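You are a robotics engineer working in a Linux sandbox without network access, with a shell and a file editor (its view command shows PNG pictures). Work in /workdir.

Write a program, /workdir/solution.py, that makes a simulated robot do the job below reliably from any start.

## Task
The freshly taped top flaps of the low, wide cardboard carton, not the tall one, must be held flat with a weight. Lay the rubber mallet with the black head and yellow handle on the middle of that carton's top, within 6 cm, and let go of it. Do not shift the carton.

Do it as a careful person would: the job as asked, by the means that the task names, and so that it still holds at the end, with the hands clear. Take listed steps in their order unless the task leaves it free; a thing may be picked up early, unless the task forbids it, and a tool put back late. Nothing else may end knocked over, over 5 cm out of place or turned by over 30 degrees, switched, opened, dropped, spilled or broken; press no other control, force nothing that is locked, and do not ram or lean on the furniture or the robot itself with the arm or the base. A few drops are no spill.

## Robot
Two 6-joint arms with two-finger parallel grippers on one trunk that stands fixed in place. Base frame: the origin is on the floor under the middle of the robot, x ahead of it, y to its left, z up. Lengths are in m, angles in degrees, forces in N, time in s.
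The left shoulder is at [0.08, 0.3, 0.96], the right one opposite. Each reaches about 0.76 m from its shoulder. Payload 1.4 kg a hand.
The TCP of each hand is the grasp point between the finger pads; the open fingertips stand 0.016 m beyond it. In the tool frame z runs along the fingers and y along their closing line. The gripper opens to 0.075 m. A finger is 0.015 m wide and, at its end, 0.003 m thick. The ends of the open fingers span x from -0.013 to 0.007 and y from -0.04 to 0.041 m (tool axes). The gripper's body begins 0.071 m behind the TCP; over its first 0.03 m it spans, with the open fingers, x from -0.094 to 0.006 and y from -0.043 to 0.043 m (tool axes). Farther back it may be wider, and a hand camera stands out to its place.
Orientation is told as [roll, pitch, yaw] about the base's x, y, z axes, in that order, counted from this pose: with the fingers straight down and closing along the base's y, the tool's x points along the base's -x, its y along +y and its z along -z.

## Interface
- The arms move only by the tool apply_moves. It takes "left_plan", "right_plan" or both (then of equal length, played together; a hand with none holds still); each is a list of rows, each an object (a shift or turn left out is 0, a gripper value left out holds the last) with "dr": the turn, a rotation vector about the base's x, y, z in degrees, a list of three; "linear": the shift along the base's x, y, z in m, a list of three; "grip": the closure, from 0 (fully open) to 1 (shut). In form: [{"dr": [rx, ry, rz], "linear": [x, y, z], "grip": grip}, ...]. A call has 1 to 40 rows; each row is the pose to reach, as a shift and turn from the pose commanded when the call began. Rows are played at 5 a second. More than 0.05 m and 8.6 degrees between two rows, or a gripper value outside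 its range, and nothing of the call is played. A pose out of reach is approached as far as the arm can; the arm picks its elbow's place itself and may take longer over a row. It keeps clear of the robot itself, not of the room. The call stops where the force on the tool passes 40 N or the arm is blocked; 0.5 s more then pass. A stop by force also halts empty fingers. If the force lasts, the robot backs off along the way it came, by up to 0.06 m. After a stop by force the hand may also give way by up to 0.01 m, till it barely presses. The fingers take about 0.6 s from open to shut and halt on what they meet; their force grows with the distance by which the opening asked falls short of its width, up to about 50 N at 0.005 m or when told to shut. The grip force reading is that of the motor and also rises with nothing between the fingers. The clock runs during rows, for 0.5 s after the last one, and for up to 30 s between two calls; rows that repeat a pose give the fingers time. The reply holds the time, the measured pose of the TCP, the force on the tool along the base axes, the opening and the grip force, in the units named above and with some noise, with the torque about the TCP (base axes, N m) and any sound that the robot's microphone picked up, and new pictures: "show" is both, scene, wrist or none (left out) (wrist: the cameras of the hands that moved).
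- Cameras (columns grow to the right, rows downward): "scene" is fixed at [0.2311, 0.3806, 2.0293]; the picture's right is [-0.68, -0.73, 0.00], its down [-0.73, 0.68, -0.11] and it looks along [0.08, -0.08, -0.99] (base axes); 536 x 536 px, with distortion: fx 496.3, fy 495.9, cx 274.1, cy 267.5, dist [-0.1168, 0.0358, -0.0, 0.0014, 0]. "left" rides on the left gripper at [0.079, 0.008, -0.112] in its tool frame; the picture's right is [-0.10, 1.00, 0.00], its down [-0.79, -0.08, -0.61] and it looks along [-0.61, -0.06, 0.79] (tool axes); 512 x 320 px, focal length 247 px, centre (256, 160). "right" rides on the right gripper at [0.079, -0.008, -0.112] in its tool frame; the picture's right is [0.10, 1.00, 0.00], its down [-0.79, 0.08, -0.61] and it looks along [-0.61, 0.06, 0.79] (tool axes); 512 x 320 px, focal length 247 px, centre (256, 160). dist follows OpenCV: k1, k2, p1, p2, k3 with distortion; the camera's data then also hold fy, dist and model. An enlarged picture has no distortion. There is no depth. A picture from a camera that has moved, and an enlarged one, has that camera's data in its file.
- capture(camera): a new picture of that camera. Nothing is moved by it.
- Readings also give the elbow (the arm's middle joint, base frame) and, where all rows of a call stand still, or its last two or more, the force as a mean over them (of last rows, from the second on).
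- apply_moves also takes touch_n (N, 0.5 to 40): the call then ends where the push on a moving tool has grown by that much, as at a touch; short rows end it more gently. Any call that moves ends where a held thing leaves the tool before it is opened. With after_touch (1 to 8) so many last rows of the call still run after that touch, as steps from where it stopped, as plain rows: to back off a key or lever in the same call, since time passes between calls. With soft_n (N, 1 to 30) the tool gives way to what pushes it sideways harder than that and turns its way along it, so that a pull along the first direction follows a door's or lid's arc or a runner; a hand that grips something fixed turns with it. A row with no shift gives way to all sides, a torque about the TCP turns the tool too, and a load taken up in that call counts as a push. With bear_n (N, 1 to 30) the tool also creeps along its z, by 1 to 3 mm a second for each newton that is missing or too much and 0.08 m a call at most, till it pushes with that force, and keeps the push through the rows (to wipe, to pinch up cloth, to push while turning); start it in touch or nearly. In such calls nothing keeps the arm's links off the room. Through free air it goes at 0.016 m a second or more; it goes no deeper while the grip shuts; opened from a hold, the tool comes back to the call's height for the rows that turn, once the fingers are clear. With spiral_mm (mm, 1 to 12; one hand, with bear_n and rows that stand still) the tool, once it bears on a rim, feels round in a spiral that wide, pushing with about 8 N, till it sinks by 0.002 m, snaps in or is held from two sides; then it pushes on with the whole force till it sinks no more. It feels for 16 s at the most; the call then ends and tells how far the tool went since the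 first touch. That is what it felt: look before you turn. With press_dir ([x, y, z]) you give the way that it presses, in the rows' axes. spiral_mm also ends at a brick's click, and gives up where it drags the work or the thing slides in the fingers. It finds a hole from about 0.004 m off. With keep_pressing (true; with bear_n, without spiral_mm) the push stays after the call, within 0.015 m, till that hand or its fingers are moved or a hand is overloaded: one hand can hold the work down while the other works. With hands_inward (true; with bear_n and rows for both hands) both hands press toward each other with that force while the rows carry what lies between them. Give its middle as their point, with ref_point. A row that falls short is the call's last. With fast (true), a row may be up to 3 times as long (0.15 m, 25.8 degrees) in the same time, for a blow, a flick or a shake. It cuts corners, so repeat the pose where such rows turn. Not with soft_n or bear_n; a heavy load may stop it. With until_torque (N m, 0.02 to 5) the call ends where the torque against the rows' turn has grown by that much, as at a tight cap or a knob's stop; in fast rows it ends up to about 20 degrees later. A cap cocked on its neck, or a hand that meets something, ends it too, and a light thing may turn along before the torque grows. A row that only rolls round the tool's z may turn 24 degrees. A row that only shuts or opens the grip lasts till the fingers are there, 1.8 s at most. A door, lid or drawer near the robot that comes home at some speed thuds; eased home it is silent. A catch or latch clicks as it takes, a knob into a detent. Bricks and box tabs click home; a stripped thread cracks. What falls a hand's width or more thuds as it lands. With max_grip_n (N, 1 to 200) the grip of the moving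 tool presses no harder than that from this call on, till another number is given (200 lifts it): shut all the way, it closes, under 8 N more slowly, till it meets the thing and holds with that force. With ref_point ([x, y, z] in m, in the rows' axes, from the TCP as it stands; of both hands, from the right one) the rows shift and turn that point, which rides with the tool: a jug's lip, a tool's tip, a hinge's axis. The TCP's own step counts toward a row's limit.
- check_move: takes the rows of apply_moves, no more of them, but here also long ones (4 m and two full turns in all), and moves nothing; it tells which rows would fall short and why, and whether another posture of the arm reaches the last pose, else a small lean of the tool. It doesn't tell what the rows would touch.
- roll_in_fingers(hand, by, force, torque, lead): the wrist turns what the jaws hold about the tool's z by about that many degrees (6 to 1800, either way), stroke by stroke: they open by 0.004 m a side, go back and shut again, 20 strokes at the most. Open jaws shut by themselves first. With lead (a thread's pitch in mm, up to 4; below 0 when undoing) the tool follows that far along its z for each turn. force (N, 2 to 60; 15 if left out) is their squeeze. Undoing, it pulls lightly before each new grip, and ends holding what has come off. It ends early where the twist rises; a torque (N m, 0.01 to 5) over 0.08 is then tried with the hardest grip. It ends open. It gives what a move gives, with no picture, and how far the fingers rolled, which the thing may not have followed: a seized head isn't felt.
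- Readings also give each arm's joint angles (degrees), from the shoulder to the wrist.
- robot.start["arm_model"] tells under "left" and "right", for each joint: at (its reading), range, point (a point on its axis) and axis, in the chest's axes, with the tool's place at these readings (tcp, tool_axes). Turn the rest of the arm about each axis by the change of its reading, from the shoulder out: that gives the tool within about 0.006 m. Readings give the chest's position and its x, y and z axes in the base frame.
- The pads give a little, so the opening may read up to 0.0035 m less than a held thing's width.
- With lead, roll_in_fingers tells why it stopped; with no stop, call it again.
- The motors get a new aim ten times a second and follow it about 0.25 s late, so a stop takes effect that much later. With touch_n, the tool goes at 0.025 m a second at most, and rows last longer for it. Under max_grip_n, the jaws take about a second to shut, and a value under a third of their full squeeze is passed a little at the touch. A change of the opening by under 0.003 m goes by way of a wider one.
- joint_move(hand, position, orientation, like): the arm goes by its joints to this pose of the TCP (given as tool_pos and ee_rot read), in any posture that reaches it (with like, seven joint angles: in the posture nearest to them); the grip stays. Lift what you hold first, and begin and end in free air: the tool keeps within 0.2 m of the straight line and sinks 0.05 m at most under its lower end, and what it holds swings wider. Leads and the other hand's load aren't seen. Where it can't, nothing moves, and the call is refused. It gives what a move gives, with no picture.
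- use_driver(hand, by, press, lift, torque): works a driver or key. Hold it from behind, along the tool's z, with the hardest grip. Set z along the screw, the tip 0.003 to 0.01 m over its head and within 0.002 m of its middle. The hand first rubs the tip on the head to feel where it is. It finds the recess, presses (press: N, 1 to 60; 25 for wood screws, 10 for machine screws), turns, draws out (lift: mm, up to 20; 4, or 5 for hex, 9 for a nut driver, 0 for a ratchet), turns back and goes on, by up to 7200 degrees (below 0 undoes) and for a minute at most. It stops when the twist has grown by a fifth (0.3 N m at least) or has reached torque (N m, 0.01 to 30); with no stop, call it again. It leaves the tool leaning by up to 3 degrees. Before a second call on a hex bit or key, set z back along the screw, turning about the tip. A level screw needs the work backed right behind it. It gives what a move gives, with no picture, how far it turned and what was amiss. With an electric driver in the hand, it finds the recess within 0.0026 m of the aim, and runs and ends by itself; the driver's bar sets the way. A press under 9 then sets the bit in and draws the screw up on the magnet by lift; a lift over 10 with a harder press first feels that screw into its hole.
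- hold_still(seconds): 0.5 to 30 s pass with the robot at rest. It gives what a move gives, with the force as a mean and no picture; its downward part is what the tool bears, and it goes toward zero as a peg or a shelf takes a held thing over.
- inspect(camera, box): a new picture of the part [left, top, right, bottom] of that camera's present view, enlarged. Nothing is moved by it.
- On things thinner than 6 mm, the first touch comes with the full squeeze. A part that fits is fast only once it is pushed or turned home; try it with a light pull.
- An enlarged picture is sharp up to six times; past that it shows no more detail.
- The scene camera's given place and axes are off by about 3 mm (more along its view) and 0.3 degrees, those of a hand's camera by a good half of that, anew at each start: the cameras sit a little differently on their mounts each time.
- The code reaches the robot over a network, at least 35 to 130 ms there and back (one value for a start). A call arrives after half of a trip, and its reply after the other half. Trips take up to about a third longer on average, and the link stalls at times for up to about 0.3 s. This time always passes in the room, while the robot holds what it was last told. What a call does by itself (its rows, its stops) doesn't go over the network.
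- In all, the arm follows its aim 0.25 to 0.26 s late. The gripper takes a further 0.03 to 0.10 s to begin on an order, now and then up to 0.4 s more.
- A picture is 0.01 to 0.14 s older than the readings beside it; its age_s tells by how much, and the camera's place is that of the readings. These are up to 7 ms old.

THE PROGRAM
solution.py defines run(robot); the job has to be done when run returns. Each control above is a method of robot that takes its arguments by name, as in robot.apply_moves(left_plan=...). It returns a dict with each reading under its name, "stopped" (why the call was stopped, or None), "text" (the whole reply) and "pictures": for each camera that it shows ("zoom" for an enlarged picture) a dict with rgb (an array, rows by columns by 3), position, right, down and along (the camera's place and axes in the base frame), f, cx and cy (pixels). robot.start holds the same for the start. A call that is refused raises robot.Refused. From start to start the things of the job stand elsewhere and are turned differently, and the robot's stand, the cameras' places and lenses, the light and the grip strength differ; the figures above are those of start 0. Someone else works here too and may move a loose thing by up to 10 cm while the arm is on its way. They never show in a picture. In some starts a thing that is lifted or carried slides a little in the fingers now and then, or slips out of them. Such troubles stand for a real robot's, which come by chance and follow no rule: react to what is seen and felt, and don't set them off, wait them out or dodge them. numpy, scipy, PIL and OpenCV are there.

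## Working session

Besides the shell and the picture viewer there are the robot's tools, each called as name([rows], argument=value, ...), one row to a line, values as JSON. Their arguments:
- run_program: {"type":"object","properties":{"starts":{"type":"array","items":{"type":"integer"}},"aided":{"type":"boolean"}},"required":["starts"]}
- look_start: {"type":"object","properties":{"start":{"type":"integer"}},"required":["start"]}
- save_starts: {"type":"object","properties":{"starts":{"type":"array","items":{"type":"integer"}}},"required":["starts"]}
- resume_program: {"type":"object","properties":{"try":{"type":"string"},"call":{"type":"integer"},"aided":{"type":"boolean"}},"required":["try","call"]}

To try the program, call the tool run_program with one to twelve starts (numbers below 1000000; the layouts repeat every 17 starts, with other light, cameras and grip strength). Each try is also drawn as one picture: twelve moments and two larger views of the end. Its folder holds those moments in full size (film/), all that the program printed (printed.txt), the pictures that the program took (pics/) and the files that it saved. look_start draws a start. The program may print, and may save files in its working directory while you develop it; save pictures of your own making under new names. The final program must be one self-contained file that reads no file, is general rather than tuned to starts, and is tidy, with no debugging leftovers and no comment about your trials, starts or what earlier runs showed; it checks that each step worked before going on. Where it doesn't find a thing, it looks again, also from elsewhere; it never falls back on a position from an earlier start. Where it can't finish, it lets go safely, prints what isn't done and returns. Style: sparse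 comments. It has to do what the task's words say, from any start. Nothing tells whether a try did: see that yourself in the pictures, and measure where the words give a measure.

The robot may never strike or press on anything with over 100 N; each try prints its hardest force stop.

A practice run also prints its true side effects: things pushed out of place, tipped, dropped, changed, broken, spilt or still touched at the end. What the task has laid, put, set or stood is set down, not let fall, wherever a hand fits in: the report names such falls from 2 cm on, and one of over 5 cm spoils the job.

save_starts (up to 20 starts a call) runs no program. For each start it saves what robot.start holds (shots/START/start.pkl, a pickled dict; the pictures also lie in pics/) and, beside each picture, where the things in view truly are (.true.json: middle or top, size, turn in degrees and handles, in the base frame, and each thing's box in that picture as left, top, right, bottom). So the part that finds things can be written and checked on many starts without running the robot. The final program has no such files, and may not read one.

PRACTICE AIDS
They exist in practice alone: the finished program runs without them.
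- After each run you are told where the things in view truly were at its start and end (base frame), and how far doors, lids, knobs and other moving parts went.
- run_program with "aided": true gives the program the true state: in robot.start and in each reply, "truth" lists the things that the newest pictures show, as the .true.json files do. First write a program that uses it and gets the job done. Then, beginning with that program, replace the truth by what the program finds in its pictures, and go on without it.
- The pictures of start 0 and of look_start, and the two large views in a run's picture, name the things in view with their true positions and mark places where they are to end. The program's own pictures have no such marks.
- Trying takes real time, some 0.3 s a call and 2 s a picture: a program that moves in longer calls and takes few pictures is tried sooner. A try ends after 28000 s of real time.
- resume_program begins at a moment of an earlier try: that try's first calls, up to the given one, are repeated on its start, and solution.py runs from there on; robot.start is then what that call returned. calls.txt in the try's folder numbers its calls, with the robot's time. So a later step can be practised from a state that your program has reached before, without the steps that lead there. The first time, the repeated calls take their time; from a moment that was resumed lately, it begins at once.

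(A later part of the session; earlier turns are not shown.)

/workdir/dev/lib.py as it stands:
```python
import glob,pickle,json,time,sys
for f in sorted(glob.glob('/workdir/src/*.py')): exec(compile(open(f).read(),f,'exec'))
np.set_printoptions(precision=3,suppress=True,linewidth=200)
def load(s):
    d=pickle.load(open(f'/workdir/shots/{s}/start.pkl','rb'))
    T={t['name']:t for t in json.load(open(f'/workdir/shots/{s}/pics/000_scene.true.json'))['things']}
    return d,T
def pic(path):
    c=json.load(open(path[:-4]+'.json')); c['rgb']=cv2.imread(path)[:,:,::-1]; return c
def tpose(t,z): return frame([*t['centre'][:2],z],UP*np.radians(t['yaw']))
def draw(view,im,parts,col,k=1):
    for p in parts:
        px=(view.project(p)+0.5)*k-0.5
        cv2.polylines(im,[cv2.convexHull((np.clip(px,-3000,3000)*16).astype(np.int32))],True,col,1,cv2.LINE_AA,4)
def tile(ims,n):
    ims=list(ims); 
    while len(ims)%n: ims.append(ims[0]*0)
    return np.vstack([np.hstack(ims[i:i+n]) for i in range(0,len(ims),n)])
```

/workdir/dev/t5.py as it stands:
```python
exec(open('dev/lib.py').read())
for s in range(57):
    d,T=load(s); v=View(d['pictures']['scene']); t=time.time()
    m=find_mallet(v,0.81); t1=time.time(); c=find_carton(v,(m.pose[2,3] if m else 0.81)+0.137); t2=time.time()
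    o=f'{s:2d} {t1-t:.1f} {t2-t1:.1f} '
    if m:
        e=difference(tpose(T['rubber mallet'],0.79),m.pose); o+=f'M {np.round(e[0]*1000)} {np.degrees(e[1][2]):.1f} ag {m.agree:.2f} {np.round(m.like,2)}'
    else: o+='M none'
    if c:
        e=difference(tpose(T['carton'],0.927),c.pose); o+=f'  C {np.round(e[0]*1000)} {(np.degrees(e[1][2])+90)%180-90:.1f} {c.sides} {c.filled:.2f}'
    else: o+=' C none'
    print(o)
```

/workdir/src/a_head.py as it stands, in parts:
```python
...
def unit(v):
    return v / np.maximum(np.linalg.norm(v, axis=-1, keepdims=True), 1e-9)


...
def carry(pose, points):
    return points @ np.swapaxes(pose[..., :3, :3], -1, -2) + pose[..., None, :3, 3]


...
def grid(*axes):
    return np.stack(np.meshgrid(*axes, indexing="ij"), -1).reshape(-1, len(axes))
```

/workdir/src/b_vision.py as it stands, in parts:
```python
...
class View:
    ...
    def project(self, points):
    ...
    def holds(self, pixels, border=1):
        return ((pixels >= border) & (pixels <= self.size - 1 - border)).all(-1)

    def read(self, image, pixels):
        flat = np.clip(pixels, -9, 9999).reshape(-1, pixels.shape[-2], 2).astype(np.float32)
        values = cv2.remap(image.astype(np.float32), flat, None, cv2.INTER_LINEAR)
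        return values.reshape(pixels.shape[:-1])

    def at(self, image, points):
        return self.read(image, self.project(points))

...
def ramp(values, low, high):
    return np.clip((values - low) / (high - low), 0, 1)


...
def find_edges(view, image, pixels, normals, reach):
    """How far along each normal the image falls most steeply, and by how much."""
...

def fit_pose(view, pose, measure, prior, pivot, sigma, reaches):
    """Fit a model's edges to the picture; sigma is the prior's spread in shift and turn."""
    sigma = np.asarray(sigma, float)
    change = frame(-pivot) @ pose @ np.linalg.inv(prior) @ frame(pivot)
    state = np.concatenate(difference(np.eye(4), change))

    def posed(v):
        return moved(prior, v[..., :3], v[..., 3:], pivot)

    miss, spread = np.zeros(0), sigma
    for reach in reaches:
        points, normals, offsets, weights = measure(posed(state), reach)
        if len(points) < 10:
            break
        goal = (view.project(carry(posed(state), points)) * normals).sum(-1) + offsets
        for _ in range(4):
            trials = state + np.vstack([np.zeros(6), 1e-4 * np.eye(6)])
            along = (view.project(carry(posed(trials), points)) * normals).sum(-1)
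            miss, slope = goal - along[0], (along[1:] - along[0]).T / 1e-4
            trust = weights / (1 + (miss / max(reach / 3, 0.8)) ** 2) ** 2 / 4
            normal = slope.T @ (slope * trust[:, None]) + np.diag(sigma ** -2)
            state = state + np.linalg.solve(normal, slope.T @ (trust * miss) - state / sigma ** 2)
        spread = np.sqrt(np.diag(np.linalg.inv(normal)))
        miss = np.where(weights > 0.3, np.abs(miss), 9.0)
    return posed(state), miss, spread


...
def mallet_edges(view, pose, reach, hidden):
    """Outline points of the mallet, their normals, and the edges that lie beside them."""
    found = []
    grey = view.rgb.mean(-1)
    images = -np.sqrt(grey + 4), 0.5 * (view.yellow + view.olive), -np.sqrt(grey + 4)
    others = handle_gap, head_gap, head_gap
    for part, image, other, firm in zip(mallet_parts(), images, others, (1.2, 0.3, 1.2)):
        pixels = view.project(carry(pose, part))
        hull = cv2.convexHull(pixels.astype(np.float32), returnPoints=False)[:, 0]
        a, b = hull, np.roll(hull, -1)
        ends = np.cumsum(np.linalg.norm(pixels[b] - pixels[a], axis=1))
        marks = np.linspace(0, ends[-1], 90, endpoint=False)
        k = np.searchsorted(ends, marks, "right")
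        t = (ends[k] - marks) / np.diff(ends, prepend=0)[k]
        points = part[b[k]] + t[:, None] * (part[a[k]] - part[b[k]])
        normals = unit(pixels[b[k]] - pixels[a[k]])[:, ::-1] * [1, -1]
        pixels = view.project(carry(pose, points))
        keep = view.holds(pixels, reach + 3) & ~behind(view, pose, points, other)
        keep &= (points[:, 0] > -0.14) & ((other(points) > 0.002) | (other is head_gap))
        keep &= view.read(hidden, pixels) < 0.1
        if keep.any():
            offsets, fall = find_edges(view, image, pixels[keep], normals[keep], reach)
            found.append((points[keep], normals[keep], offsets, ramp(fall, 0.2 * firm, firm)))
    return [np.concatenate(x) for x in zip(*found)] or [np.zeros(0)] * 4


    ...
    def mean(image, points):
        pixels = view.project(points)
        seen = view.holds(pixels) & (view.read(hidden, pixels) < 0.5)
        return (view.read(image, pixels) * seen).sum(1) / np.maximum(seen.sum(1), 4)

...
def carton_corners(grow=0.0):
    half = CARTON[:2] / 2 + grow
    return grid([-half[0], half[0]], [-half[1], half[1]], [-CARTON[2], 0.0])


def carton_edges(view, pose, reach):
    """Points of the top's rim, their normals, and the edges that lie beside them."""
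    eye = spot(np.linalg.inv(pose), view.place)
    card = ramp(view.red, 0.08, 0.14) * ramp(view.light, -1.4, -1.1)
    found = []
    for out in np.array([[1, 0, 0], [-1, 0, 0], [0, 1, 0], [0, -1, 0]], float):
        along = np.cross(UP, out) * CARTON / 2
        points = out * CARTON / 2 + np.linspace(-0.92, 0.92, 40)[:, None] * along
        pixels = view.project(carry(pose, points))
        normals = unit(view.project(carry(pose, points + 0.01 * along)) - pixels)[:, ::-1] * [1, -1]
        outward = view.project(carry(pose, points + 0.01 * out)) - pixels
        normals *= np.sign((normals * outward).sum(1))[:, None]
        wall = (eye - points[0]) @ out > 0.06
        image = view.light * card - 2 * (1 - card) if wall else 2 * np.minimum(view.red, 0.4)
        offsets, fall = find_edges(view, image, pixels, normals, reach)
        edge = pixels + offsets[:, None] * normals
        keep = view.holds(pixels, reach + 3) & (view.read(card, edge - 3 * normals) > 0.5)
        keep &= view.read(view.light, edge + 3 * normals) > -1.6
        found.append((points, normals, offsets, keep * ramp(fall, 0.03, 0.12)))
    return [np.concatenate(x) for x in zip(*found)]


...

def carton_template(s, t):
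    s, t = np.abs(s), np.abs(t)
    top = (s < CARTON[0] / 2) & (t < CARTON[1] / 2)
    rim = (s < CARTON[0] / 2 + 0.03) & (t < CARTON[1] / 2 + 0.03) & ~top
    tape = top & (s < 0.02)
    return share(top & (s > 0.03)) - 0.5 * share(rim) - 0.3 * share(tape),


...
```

```bash
cd /workdir; python3 - <<'E'
s=open('src/b_vision.py').read()
a=s.index('        pixels = view.project(carry(pose, part))\n        hull'); b=s.index('        keep = view.holds(pixels, reach + 3) & ~behind')
s=s[:a]+'        points, pixels, normals = outline(view, pose, part, 90)\n'+s[b:]
s=s.replace('''def fit_pose(''','''def outline(view, pose, part, count):
    """Points round a convex part's silhouette, with their pixels and outward normals."""
    pixels = view.project(carry(pose, part))
    a = cv2.convexHull(pixels.astype(np.float32), returnPoints=False)[:, 0]
    b = np.roll(a, -1)
    ends = np.cumsum(np.linalg.norm(pixels[b] - pixels[a], axis=1))
    marks = np.linspace(0, ends[-1], count, endpoint=False)
    k = np.searchsorted(ends, marks, "right")
    t = (ends[k] - marks) / np.diff(ends, prepend=0)[k]
    points = part[b[k]] + t[:, None] * (part[a[k]] - part[b[k]])
    normals = unit(pixels[b[k]] - pixels[a[k]])[:, ::-1] * [1, -1]
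    return points, view.project(carry(pose, points)), normals


def fit_pose(''')
a=s.index('def carton_edges'); b=s.index('def carton_template')
s=s[:a]+'''def carton_edges(view, pose, reach):
    points, pixels, normals = outline(view, pose, carton_corners(), 200)
    offsets, fall = find_edges(view, np.minimum(view.red, 0.3), pixels, normals, reach)
    edge = pixels + offsets[:, None] * normals
    keep = view.holds(edge, 4) & (view.read(view.red, edge + 4 * normals) < 0.12)
    keep &= view.read(view.light, edge + 4 * normals) > -1.3
    return points, normals, offsets, keep * ramp(fall, 0.03, 0.1)


def fit_carton(view, guess, lift):
    pose, miss, spread = fit_pose(view, guess, lambda p, r: carton_edges(view, p, r), guess,
                                  guess[:3, 3], [0.05, 0.05, lift, 1e-3, 1e-3, 0.2], (22, 14, 8, 4, 2))
    top = carry(pose, grid(np.linspace(-0.17, 0.17, 14), np.linspace(-0.13, 0.13, 10), [0.0]))
    filled = (view.at(view.red, top) > 0.04).mean()
    agree = (miss < 1.2).mean()
    sure = agree > 0.4 and filled > 0.5 and spread[:2].max() < 0.004
    return SimpleNamespace(pose=pose, sure=sure, agree=agree, spread=spread, filled=filled)


'''+s[b:]
open('src/b_vision.py','w').write(s)
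E
sed -i 's/{c.sides}/{c.agree:.2f} {c.spread[:3]*1000}/' dev/t5.py; python3 dev/t5.py | sed 's/M .*ag//'
```

```text
 0 1.0 0.3  0.78 [0.9 1. ]  C [-3. -4. -6.] -0.1 0.84 [0.761 0.765 2.657] 1.00
 1 1.0 0.3  0.86 [0.99 1.  ]  C [  7.  -0. -10.] -0.0 0.77 [1.332 0.735 2.568] 1.00
 2 1.0 0.3  0.98 [1.   0.99]  C [10.  7. -2.] 0.1 0.76 [0.739 1.    3.195] 0.92
 3 0.9 0.3  0.93 [0.9 1. ]  C [-5.  7. -5.] 0.2 0.92 [0.671 0.57  1.903] 1.00
 4 1.0 0.3  0.94 [0.99 1.  ]  C [ 1. -3. -5.] 0.2 0.92 [0.709 0.518 2.052] 1.00
 5 1.1 0.3  0.95 [0.99 1.  ]  C [ 8.  2. -9.] -0.4 1.00 [1.131 0.796 2.469] 1.00
 6 1.0 0.3  0.92 [0.75 0.9 ]  C [2. 4. 1.] 0.4 0.83 [0.498 0.583 1.802] 0.86
 7 1.1 0.2  0.98 [1.   0.99] C none
 8 1.0 0.3  0.98 [0.76 1.  ]  C [  6.  -1. -12.] -0.5 0.94 [0.883 0.512 2.023] 1.00
 9 1.0 0.4  0.98 [0.99 1.  ]  C [-1. -1.  0.] 0.1 0.92 [0.522 0.475 1.842] 1.00
10 1.2 0.4  0.77 [0.9 1. ]  C [ 4. -6.  5.] -0.6 0.92 [0.614 0.631 2.451] 1.00
11 1.2 0.4  0.96 [0.98 1.  ]  C [ 6. -1. -7.] 0.5 0.83 [1.522 0.713 3.289] 1.00
12 1.1 0.3  0.98 [0.98 1.  ]  C [ 6.  1. -6.] -0.3 0.93 [0.632 0.565 1.747] 0.96
13 1.1 0.3  0.98 [1. 1.]  C [ -2.  -2. -10.] 0.0 0.93 [1.198 0.83  2.938] 1.00
14 1.0 0.3  0.98 [1. 1.]  C [ 7. -0. -0.] -0.8 0.82 [1.088 0.772 2.527] 0.85
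15 1.1 0.4  0.96 [0.92 0.96]  C [-2. -4. -3.] -0.3 0.92 [0.409 0.403 1.503] 1.00
16 1.1 0.3  0.95 [0.83 1.  ]  C [  0.   1. -10.] 0.3 1.00 [1.233 0.643 2.296] 1.00
17 1.0 0.3  0.98 [1. 1.]  C [ 5. 10. -6.] -0.2 0.70 [0.64  1.79  2.587] 0.74
18 1.0 0.3  0.79 [0.76 1.  ]  C [-4.  4. -2.] 0.1 0.92 [0.471 0.541 1.82 ] 0.86
19 1.1 0.4  1.00 [1. 1.]  C [  3.   0. -11.] 0.2 0.74 [1.687 1.563 3.692] 0.99
20 1.1 0.3  0.95 [1. 1.]  C [-3.  2. -0.] 0.2 0.90 [0.753 0.568 1.813] 0.86
21 1.1 0.4  0.94 [1. 1.]  C [ 6. -0. -3.] -0.3 0.86 [1.061 0.569 2.025] 1.00
22 0.9 0.3  0.97 [0.99 1.  ]  C [ 5. -2. -3.] -0.2 0.95 [1.007 0.755 2.407] 1.00
23 1.0 0.4  0.97 [0.98 0.98]  C [ 3. -4. -4.] 0.3 0.92 [0.494 0.51  1.92 ] 1.00
24 1.0 0.4  0.98 [1. 1.]  C [ 5. -3.  1.] 0.1 0.96 [0.76  0.466 1.639] 1.00
25 1.2 0.4  0.97 [0.97 1.  ]  C [ 3. -2. -7.] -0.5 0.88 [1.128 0.526 2.015] 1.00
26 1.1 0.4  0.93 [1. 1.]  C [ 1. -1. -8.] 0.2 0.91 [0.922 0.536 1.99 ] 1.00
27 1.1 0.4  0.89 [0.99 1.  ]  C [-8. -4.  5.] -0.2 0.82 [0.651 1.209 2.899] 1.00
28 1.0 0.3  0.97 [0.93 1.  ]  C [2. 1. 6.] 0.7 0.93 [0.624 0.575 2.164] 0.99
29 1.0 0.3  0.98 [1. 1.]  C [-2. -1.  6.] -0.4 0.90 [0.632 0.475 1.586] 1.00
30 1.0 0.3  0.95 [1. 1.]  C [ 2. -2.  8.] 0.3 0.92 [0.573 0.509 2.012] 0.87
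31 1.0 0.3  0.98 [0.86 1.  ]  C [ -2.   1. -10.] -0.5 0.83 [1.061 0.642 2.435] 0.93
32 0.9 0.4  0.98 [1. 1.]  C [-0.  1. -2.] -0.4 0.89 [0.548 0.504 1.501] 1.00
33 1.0 0.4  0.94 [0.9 1. ]  C [-4. -1. -4.] 0.8 0.92 [0.426 0.436 1.661] 1.00
34 1.0 0.3  0.97 [0.98 1.  ]  C [ 13.   3. -12.] -0.3 0.65 [1.741 3.178 4.705] 0.88
35 1.1 0.4  0.94 [1. 1.]  C [-8.  5.  7.] 0.0 0.91 [0.496 0.538 1.93 ] 1.00
36 1.0 0.3  0.98 [0.99 0.94]  C [-12.   9.  -7.] 0.1 0.83 [0.622 1.147 2.24 ] 1.00
37 1.1 0.4  1.00 [0.97 1.  ]  C [ 3. -6. -9.] -0.1 0.97 [1.236 0.551 2.426] 1.00
38 1.1 0.3  0.93 [1. 1.]  C [-4. -3. -8.] -0.2 0.91 [0.964 0.615 2.219] 1.00
39 0.9 0.3  0.97 [1. 1.]  C [ 0. -5. -3.] -0.4 0.92 [0.982 0.581 2.062] 0.89
40 0.9 0.3  0.98 [1.   0.91]  C [-1. -9.  2.] 0.1 0.91 [0.442 0.557 1.837] 1.00
41 1.0 0.3  0.96 [0.9 1. ]  C [ 2.  4. -7.] 0.5 0.92 [0.946 0.549 1.78 ] 1.00
42 0.9 0.3  0.94 [1. 1.]  C [-10.  -7.  -5.] -0.3 0.88 [0.461 0.463 1.812] 1.00
43 0.9 0.3  1.00 [1.   0.99]  C [-0. -5.  3.] 0.5 0.95 [0.691 0.556 1.949] 1.00
44 0.9 0.3  0.87 [0.96 0.88]  C [3. 0. 2.] -0.3 0.92 [0.49  0.5   2.008] 0.99
45 0.9 0.3  0.98 [0.81 0.96]  C [ 5. -6.  7.] 0.3 0.90 [0.754 0.768 2.238] 1.00
46 0.9 0.3  0.94 [0.99 1.  ]  C [ 1. -0. -3.] -0.3 0.79 [1.002 0.54  1.888] 1.00
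47 0.9 0.3  0.93 [1. 1.]  C [ 2. -1.  4.] -0.0 0.93 [0.577 0.622 1.806] 1.00
48 0.9 0.3  0.98 [0.99 1.  ]  C [ 8. -1. -2.] -0.4 0.81 [0.429 0.422 1.567] 0.87
49 0.9 0.3  0.95 [0.88 1.  ]  C [ 7. -1. -3.] -0.2 0.94 [0.53  0.523 1.756] 0.94
50 0.9 0.3  0.98 [0.95 1.  ]  C [ 5. -0.  5.] 0.7 0.96 [1.152 0.72  2.823] 1.00
51 1.0 0.3  0.98 [0.97 1.  ]  C [ -1.   2. -14.] 0.2 0.66 [0.916 2.305 4.134] 0.94
52 1.0 0.3  0.94 [0.9  0.95]  C [  8.   2. -13.] -0.4 0.96 [0.741 0.802 1.853] 0.86
53 1.0 0.3  0.97 [0.99 1.  ]  C [-1.  6. -2.] 0.0 0.89 [0.903 1.144 2.789] 1.00
54 1.0 0.4  0.98 [0.91 1.  ]  C [ 1. -2.  1.] 0.0 0.93 [0.581 0.548 2.651] 1.00
55 1.0 0.3  0.98 [1. 1.]  C [-4.  4. -8.] -0.1 0.91 [0.899 0.856 2.769] 1.00
56 0.9 0.3  0.97 [1. 1.]  C [ 4.  4. -6.] -0.1 0.96 [1.029 0.744 2.296] 1.00
```

```bash
cd /workdir && ls -la . src dev runs && cat src/a_head.py src/b_vision.py
```

```text
.:
total 8660
drwxr-xr-x  8 agent agent    4096 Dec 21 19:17 .
drwxr-xr-x 22 root  root     4096 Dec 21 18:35 ..
drwxr-xr-x  2 agent agent    4096 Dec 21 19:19 dev
-rw-r--r--  1 agent agent 2131594 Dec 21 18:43 m0.png
-rw-r--r--  1 agent agent 2084870 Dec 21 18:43 m1.png
-rw-r--r--  1 agent agent 1722242 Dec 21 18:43 m2.png
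drwxr-xr-x  2 agent agent    4096 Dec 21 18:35 pics
drwxr-xr-x  5 agent agent    4096 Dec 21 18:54 runs
drwxr-xr-x 59 agent agent    4096 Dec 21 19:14 shots
-rw-r--r--  1 agent agent    4028 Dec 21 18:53 solution.py
drwxr-xr-x  2 agent agent    4096 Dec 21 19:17 src
drwxr-xr-x  3 agent agent    4096 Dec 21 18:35 start0
-rw-r--r--  1 agent agent 2883422 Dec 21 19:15 v.png

dev:
total 48
drwxr-xr-x 2 agent agent 4096 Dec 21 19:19 .
drwxr-xr-x 8 agent agent 4096 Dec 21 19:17 ..
-rw-r--r-- 1 agent agent 1510 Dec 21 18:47 base.py
-rw-r--r-- 1 agent agent 1479 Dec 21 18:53 kin.py
-rw-r--r-- 1 agent agent  914 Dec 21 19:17 lib.py
-rw-r--r-- 1 agent agent  306 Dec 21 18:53 show.sh
-rw-r--r-- 1 agent agent  492 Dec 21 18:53 t1.py
-rw-r--r-- 1 agent agent  952 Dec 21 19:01 t2.py
-rw-r--r-- 1 agent agent 3306 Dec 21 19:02 t3.py
-rw-r--r-- 1 agent agent  644 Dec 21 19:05 t4.py
-rw-r--r-- 1 agent agent  673 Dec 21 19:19 t5.py
-rw-r--r-- 1 agent agent  527 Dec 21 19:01 vis0.py

runs:
total 20
drwxr-xr-x 5 agent agent 4096 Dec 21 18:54 .
drwxr-xr-x 8 agent agent 4096 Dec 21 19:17 ..
drwxr-xr-x 4 agent agent 4096 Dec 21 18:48 002_start3
drwxr-xr-x 4 agent agent 4096 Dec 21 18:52 003_start12
drwxr-xr-x 4 agent agent 4096 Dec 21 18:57 004_start0

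src:
total 28
drwxr-xr-x 2 agent agent  4096 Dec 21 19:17 .
drwxr-xr-x 8 agent agent  4096 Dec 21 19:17 ..
-rw-r--r-- 1 agent agent  2095 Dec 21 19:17 a_head.py
-rw-r--r-- 1 agent agent 13654 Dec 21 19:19 b_vision.py
"""Lay the rubber mallet on the middle of the low carton's top.

Poses are 4 x 4 matrices in the base frame. The mallet's frame lies on the surface that it
rests on, under its middle, with x toward the head. The carton's frame is its top's middle.
"""
from types import SimpleNamespace

import cv2
import numpy as np
from scipy.spatial.transform import Rotation

CARTON = np.array([0.38, 0.30, 0.137])
HEAD = np.array([0.131, 0.0, 0.029])
HEAD_RADIUS, HEAD_HALF = 0.029, 0.0505
SHAFT_RADIUS, GRIP_RADIUS = 0.0115, 0.016
SHAFT_FROM, SHAFT_TO, TAIL = -0.059, 0.102, -0.16
BALANCE = 0.08
SLOPE = 0.061
UP = np.array([0.0, 0.0, 1.0])


# ---------------------------------------------------------------- geometry

def unit(v):
    return v / np.maximum(np.linalg.norm(v, axis=-1, keepdims=True), 1e-9)


def frame(place=(0.0, 0.0, 0.0), turn=(0.0, 0.0, 0.0)):
    place, turn = np.broadcast_arrays(np.asarray(place, float), np.asarray(turn, float))
    pose = np.zeros(place.shape[:-1] + (4, 4))
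    spin = Rotation.from_rotvec(turn.reshape(-1, 3).copy()).as_matrix()
    pose[..., :3, :3] = spin.reshape(place.shape[:-1] + (3, 3))
    pose[..., :3, 3], pose[..., 3, 3] = place, 1.0
    return pose


def carry(pose, points):
    return points @ np.swapaxes(pose[..., :3, :3], -1, -2) + pose[..., None, :3, 3]


def spot(pose, point):
    return pose[..., :3, :3] @ np.asarray(point, float) + pose[..., :3, 3]


def moved(pose, shift=(0.0, 0.0, 0.0), turn=(0.0, 0.0, 0.0), pivot=None):
    pivot = pose[..., :3, 3] if pivot is None else pivot
    return frame(pivot + np.asarray(shift), turn) @ frame(-pivot) @ pose


def difference(start, end):
    spin = end[..., :3, :3] @ np.swapaxes(start[..., :3, :3], -1, -2)
    return end[..., :3, 3] - start[..., :3, 3], Rotation.from_matrix(spin).as_rotvec()


def heading(pose):
    return np.arctan2(pose[..., 1, 0], pose[..., 0, 0])


def on_handle(s):
    s = np.asarray(s, float)
    return np.stack([s, 0 * s, HEAD[2] + SLOPE * (s - HEAD[0])], -1)


def grid(*axes):
    return np.stack(np.meshgrid(*axes, indexing="ij"), -1).reshape(-1, len(axes))


# ---------------------------------------------------------------- vision

class View:
    """A picture with its camera and its colour maps."""

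    def __init__(self, picture, white=None):
        self.data = picture
        self.place = np.asarray(picture["position"], float)
        self.axes = np.array([picture["right"], picture["down"], picture["along"]], float)
        self.rgb = cv2.GaussianBlur(np.asarray(picture["rgb"], np.float32), (0, 0), 0.7)
        self.size = np.array(self.rgb.shape[1::-1])
        log = np.log(self.rgb + 8)
        if white is None:
            flat = log.reshape(-1, 3)[::7]
            light = flat.sum(1)
            flat = flat[light >= np.percentile(light, 40)]
            tint = flat[:, 0] - flat[:, 2]
            white = np.median(flat[tint <= np.percentile(tint, 60)], 0)
        self.white = white
        r, g, b = np.moveaxis(log - white, -1, 0)
        self.yellow, self.red, self.olive = 2 * g - r - b, r - g, g - b
        self.light = (r + g + b) / 3

    def project(self, points):
        local = (points - self.place) @ self.axes.T
        depth = np.maximum(local[..., 2], 0.01)
        x, y = local[..., 0] / depth, local[..., 1] / depth
        if self.data.get("dist") is not None:
            k1, k2, p1, p2, k3 = self.data["dist"]
            r = np.minimum(x * x + y * y, 1.5)
            gain = 1 + r * (k1 + r * (k2 + r * k3))
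            x, y = (x * gain + 2 * p1 * x * y + p2 * (r + 2 * x * x),
                    y * gain + 2 * p2 * x * y + p1 * (r + 2 * y * y))
        f = self.data["f"]
        return np.stack([self.data["cx"] - 0.5 + f * x,
                         self.data["cy"] - 0.5 + self.data.get("fy", f) * y], -1)

    def holds(self, pixels, border=1):
        return ((pixels >= border) & (pixels <= self.size - 1 - border)).all(-1)

    def read(self, image, pixels):
        flat = np.clip(pixels, -9, 9999).reshape(-1, pixels.shape[-2], 2).astype(np.float32)
        values = cv2.remap(image.astype(np.float32), flat, None, cv2.INTER_LINEAR)
        return values.reshape(pixels.shape[:-1])

    def at(self, image, points):
        return self.read(image, self.project(points))

    def paint(self, parts, grow=0):
        """The mask of the convex hulls of these point sets."""
        mask = np.zeros(self.light.shape, np.uint8)
        for part in parts:
            pixels = np.clip(self.project(part), -3000, 3000).round().astype(np.int32)
            cv2.fillConvexPoly(mask, cv2.convexHull(pixels), 1)
        return cv2.dilate(mask, np.ones((2 * grow + 1,) * 2, np.uint8))


def ramp(values, low, high):
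    return np.clip((values - low) / (high - low), 0, 1)


def level_grid(height, cell):
    x, y = np.meshgrid(np.arange(0.0, 1.2, cell), np.arange(-1.0, 1.0, cell))
    return np.stack([x, y, np.full_like(x, height)], -1)


def match(view, images, template, height, cell, radius, angles, count):
    """The best level poses of a template (one weight map an image) at this height."""
    ground = level_grid(height, cell)
    planes = [view.at(image, ground) for image in images]
    steps = np.arange(-round(radius / cell), round(radius / cell) + 1) * cell
    x, y = np.meshgrid(steps, steps)
    scores = []
    for a in angles:
        weights = template(x * np.cos(a) + y * np.sin(a), y * np.cos(a) - x * np.sin(a))
        scores.append(sum(cv2.filter2D(p, -1, w.astype(np.float32), borderType=cv2.BORDER_CONSTANT)
                          for p, w in zip(planes, weights)))
    best, which = np.max(scores, 0), np.argmax(scores, 0)
    found = []
    for _ in range(count):
        index = np.unravel_index(best.argmax(), best.shape)
        found.append((float(best[index]), frame(ground[index], UP * angles[which[index]])))
        best[np.linalg.norm(ground - ground[index], axis=-1) < radius / 3] = -9
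    return found


def share(region):
    return region / max(region.sum(), 1)


def find_edges(view, image, pixels, normals, reach):
    """How far along each normal the image falls most steeply, and by how much."""
    steps = np.arange(-reach - 1.5, reach + 1.6, 0.5)
    profile = view.read(image, pixels[:, None] + steps[:, None] * normals[:, None])
    fall, steps = profile[:, :-4] - profile[:, 4:], steps[2:-2]
    k = (fall * (1 - 0.4 * (steps / reach) ** 2))[:, 1:-1].argmax(1) + 1
    a, b, c = (fall[np.arange(len(k)), k + i] for i in (-1, 0, 1))
    fine = np.clip((a - c) / np.minimum(a - 2 * b + c, -1e-6) / 4, -0.25, 0.25)
    return steps[k] + fine, b


def outline(view, pose, part, count):
    """Points round a convex part's silhouette, with their pixels and outward normals."""
    pixels = view.project(carry(pose, part))
    a = cv2.convexHull(pixels.astype(np.float32), returnPoints=False)[:, 0]
    b = np.roll(a, -1)
    ends = np.cumsum(np.linalg.norm(pixels[b] - pixels[a], axis=1))
    marks = np.linspace(0, ends[-1], count, endpoint=False)
    k = np.searchsorted(ends, marks, "right")
    t = (ends[k] - marks) / np.diff(ends, prepend=0)[k]
    points = part[b[k]] + t[:, None] * (part[a[k]] - part[b[k]])
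    normals = unit(pixels[b[k]] - pixels[a[k]])[:, ::-1] * [1, -1]
    return points, view.project(carry(pose, points)), normals


def fit_pose(view, pose, measure, prior, pivot, sigma, reaches):
    """Fit a model's edges to the picture; sigma is the prior's spread in shift and turn."""
    sigma = np.asarray(sigma, float)
    change = frame(-pivot) @ pose @ np.linalg.inv(prior) @ frame(pivot)
    state = np.concatenate(difference(np.eye(4), change))

    def posed(v):
        return moved(prior, v[..., :3], v[..., 3:], pivot)

    miss, spread = np.zeros(0), sigma
    for reach in reaches:
        points, normals, offsets, weights = measure(posed(state), reach)
        if len(points) < 10:
            break
        goal = (view.project(carry(posed(state), points)) * normals).sum(-1) + offsets
        for _ in range(4):
            trials = state + np.vstack([np.zeros(6), 1e-4 * np.eye(6)])
            along = (view.project(carry(posed(trials), points)) * normals).sum(-1)
            miss, slope = goal - along[0], (along[1:] - along[0]).T / 1e-4
            trust = weights / (1 + (miss / max(reach / 3, 0.8)) ** 2) ** 2 / 4
            normal = slope.T @ (slope * trust[:, None]) + np.diag(sigma ** -2)
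            state = state + np.linalg.solve(normal, slope.T @ (trust * miss) - state / sigma ** 2)
        spread = np.sqrt(np.diag(np.linalg.inv(normal)))
        miss = np.where(weights > 0.3, np.abs(miss), 9.0)
    return posed(state), miss, spread


def mallet_parts():
    ring = np.linspace(0, 2 * np.pi, 24, endpoint=False)
    c, s = np.cos(ring), np.sin(ring)

    def tube(stations):
        return np.vstack([on_handle(x) + r * np.stack([0 * c, c, s], -1) for x, r in stations])

    head = np.vstack([HEAD + np.stack([r * c, 0 * c + y * side, r * s], -1) for side in (1, -1)
                      for y, r in ((0.02, HEAD_RADIUS), (0.046, 0.0275), (HEAD_HALF, 0.025))])
    shaft = tube([(SHAFT_FROM, SHAFT_RADIUS), (SHAFT_TO, SHAFT_RADIUS)])
    grip = tube([(-0.144, GRIP_RADIUS), (-0.088, GRIP_RADIUS), (SHAFT_FROM, 0.012)])
    return head, shaft, grip


def head_gap(points):
    d = points - HEAD
    out = np.hypot(d[..., 0], d[..., 2]) - HEAD_RADIUS, np.abs(d[..., 1]) - HEAD_HALF
    return np.hypot(*np.maximum(out, 0)) + np.minimum(np.maximum(*out), 0)


def handle_gap(points):
    s = np.clip(points[..., 0], TAIL + GRIP_RADIUS, SHAFT_TO)
    radius = np.interp(s, [-0.088, -0.03], [GRIP_RADIUS, SHAFT_RADIUS])
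    return np.linalg.norm(points - on_handle(s), axis=-1) - radius


def behind(view, pose, points, gap):
    eye = spot(np.linalg.inv(pose), view.place)
    rays = unit(eye - points)[:, None] * np.arange(0.004, 0.2, 0.004)[:, None]
    return (gap(points[:, None] + rays) < -0.001).any(1)


def mallet_edges(view, pose, reach, hidden):
    """Outline points of the mallet, their normals, and the edges that lie beside them."""
    found = []
    grey = view.rgb.mean(-1)
    images = -np.sqrt(grey + 4), 0.5 * (view.yellow + view.olive), -np.sqrt(grey + 4)
    others = handle_gap, head_gap, head_gap
    for part, image, other, firm in zip(mallet_parts(), images, others, (1.2, 0.3, 1.2)):
        points, pixels, normals = outline(view, pose, part, 90)
        keep = view.holds(pixels, reach + 3) & ~behind(view, pose, points, other)
        keep &= (points[:, 0] > -0.14) & ((other(points) > 0.002) | (other is head_gap))
        keep &= view.read(hidden, pixels) < 0.1
        if keep.any():
            offsets, fall = find_edges(view, image, pixels[keep], normals[keep], reach)
            found.append((points[keep], normals[keep], offsets, ramp(fall, 0.2 * firm, firm)))
    return [np.concatenate(x) for x in zip(*found)] or [np.zeros(0)] * 4


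def mallet_likeness(view, poses, hidden):
    """For each pose: how yellow its shaft is against the sides, and how dark its head."""
    stations = on_handle(np.linspace(SHAFT_FROM + 0.006, SHAFT_TO - 0.006, 24))
    head = HEAD + grid([-0.014, 0.014], [-0.038, -0.02, 0.02, 0.038], [-0.012, 0.012])
    stations = stations[~behind(view, poses[0], stations + UP * 0.004, head_gap)]
    if not len(stations):
        return np.zeros(len(poses)), np.zeros(len(poses))
    shaft = carry(poses, stations)
    side = unit(np.cross(poses[:, None, :3, 0], shaft - view.place))

    def mean(image, points):
        pixels = view.project(points)
        seen = view.holds(pixels) & (view.read(hidden, pixels) < 0.5)
        return (view.read(image, pixels) * seen).sum(1) / np.maximum(seen.sum(1), 4)

    yellow = ramp(view.yellow, 0.35, 0.6)
    inner = mean(yellow, np.concatenate([shaft + k * side for k in (-0.006, 0, 0.006)], 1))
    outer = mean(yellow, np.concatenate([shaft + k * side for k in (-0.019, 0.019)], 1))
    return inner - outer, mean(ramp(-view.light, 0.5, 0.9), carry(poses, head))


def fit_mallet(view, guess, prior, pivot, sigma, reaches, hidden=None):
    hidden = np.zeros_like(view.light) if hidden is None else hidden
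    pose, miss, spread = fit_pose(view, guess, lambda p, r: mallet_edges(view, p, r, hidden),
                                  prior, pivot, sigma, reaches)
    shaft, head = mallet_likeness(view, pose[None], hidden)
    agree = float((miss < 1.5).sum() / max(len(miss), 40))
    sure = shaft[0] > 0.6 and head[0] > 0.7 and agree > 0.45
    return SimpleNamespace(pose=pose, sure=sure, agree=agree, spread=spread, like=(shaft[0], head[0]))


def mallet_template(s, t):
    t = np.abs(t)
    along = (s > SHAFT_FROM) & (s < SHAFT_TO)
    head = (np.abs(s - HEAD[0]) < 0.024) & (t < 0.045)
    grip = (s > -0.14) & (s < SHAFT_FROM) & (t < 0.012)
    beside = (s > TAIL) & (s < SHAFT_TO - 0.01) & (t > 0.022) & (t < 0.045)
    yellow = share(along & (t < 0.01)) - share(along & beside) - 0.5 * share(head | grip)
    return yellow, 0.3 * share(head) + 0.15 * share(grip) - 0.15 * share(beside)


def find_mallet(view, height):
    images = ramp(view.yellow, 0.35, 0.6), ramp(-view.light, 0.5, 0.9)
    fits = []
    for score, pose in match(view, images, mallet_template, height + HEAD[2], 0.006, 0.18,
                             np.radians(np.arange(0, 360, 6)), 2):
        if score > 0.5:
            pose = moved(pose, -UP * HEAD[2])
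            fits.append(fit_mallet(view, pose, pose, pose[:3, 3], [0.05, 0.05, 0.1, 1e-3, 1e-3, 0.2],
                                   (7, 5, 3, 2, 2)))
    return max((f for f in fits if f.sure), key=lambda f: f.agree, default=None)


def carton_corners(grow=0.0):
    half = CARTON[:2] / 2 + grow
    return grid([-half[0], half[0]], [-half[1], half[1]], [-CARTON[2], 0.0])


def carton_edges(view, pose, reach):
    points, pixels, normals = outline(view, pose, carton_corners(), 200)
    offsets, fall = find_edges(view, np.minimum(view.red, 0.3), pixels, normals, reach)
    edge = pixels + offsets[:, None] * normals
    keep = view.holds(edge, 4) & (view.read(view.red, edge + 4 * normals) < 0.12)
    keep &= view.read(view.light, edge + 4 * normals) > -1.3
    return points, normals, offsets, keep * ramp(fall, 0.03, 0.1)


def fit_carton(view, guess, lift):
    pose, miss, spread = fit_pose(view, guess, lambda p, r: carton_edges(view, p, r), guess,
                                  guess[:3, 3], [0.05, 0.05, lift, 1e-3, 1e-3, 0.2], (22, 14, 8, 4, 2))
    top = carry(pose, grid(np.linspace(-0.17, 0.17, 14), np.linspace(-0.13, 0.13, 10), [0.0]))
    filled = (view.at(view.red, top) > 0.04).mean()
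    agree = (miss < 1.2).mean()
    sure = agree > 0.4 and filled > 0.5 and spread[:2].max() < 0.004
    return SimpleNamespace(pose=pose, sure=sure, agree=agree, spread=spread, filled=filled)


def carton_template(s, t):
    s, t = np.abs(s), np.abs(t)
    top = (s < CARTON[0] / 2) & (t < CARTON[1] / 2)
    rim = (s < CARTON[0] / 2 + 0.03) & (t < CARTON[1] / 2 + 0.03) & ~top
    tape = top & (s < 0.02)
    return share(top & (s > 0.03)) - 0.5 * share(rim) - 0.3 * share(tape),


def find_carton(view, height, lift=0.05):
    """The carton whose top has the low one's size at about this height."""
    card = (view.red > 0.16) & (view.yellow < 0.5) & (view.light > -1.2)
    if card.sum() < 500:
        return None
    top = np.percentile(view.light[card], 70)
    image = ramp(view.red, 0.13, 0.2) * ramp(view.light, top - 0.4, top - 0.2) * (view.yellow < 0.5)
    fits = [fit_carton(view, pose, lift) for score, pose in match(
        view, [image], carton_template, height, 0.008, 0.29, np.radians(np.arange(0, 180, 3)), 3)
        if score > 0.3]
    fits = [f for f in fits if f.sure and abs(f.pose[2, 3] - height) < 0.06]
    return max(fits, key=lambda f: f.agree, default=None)
```

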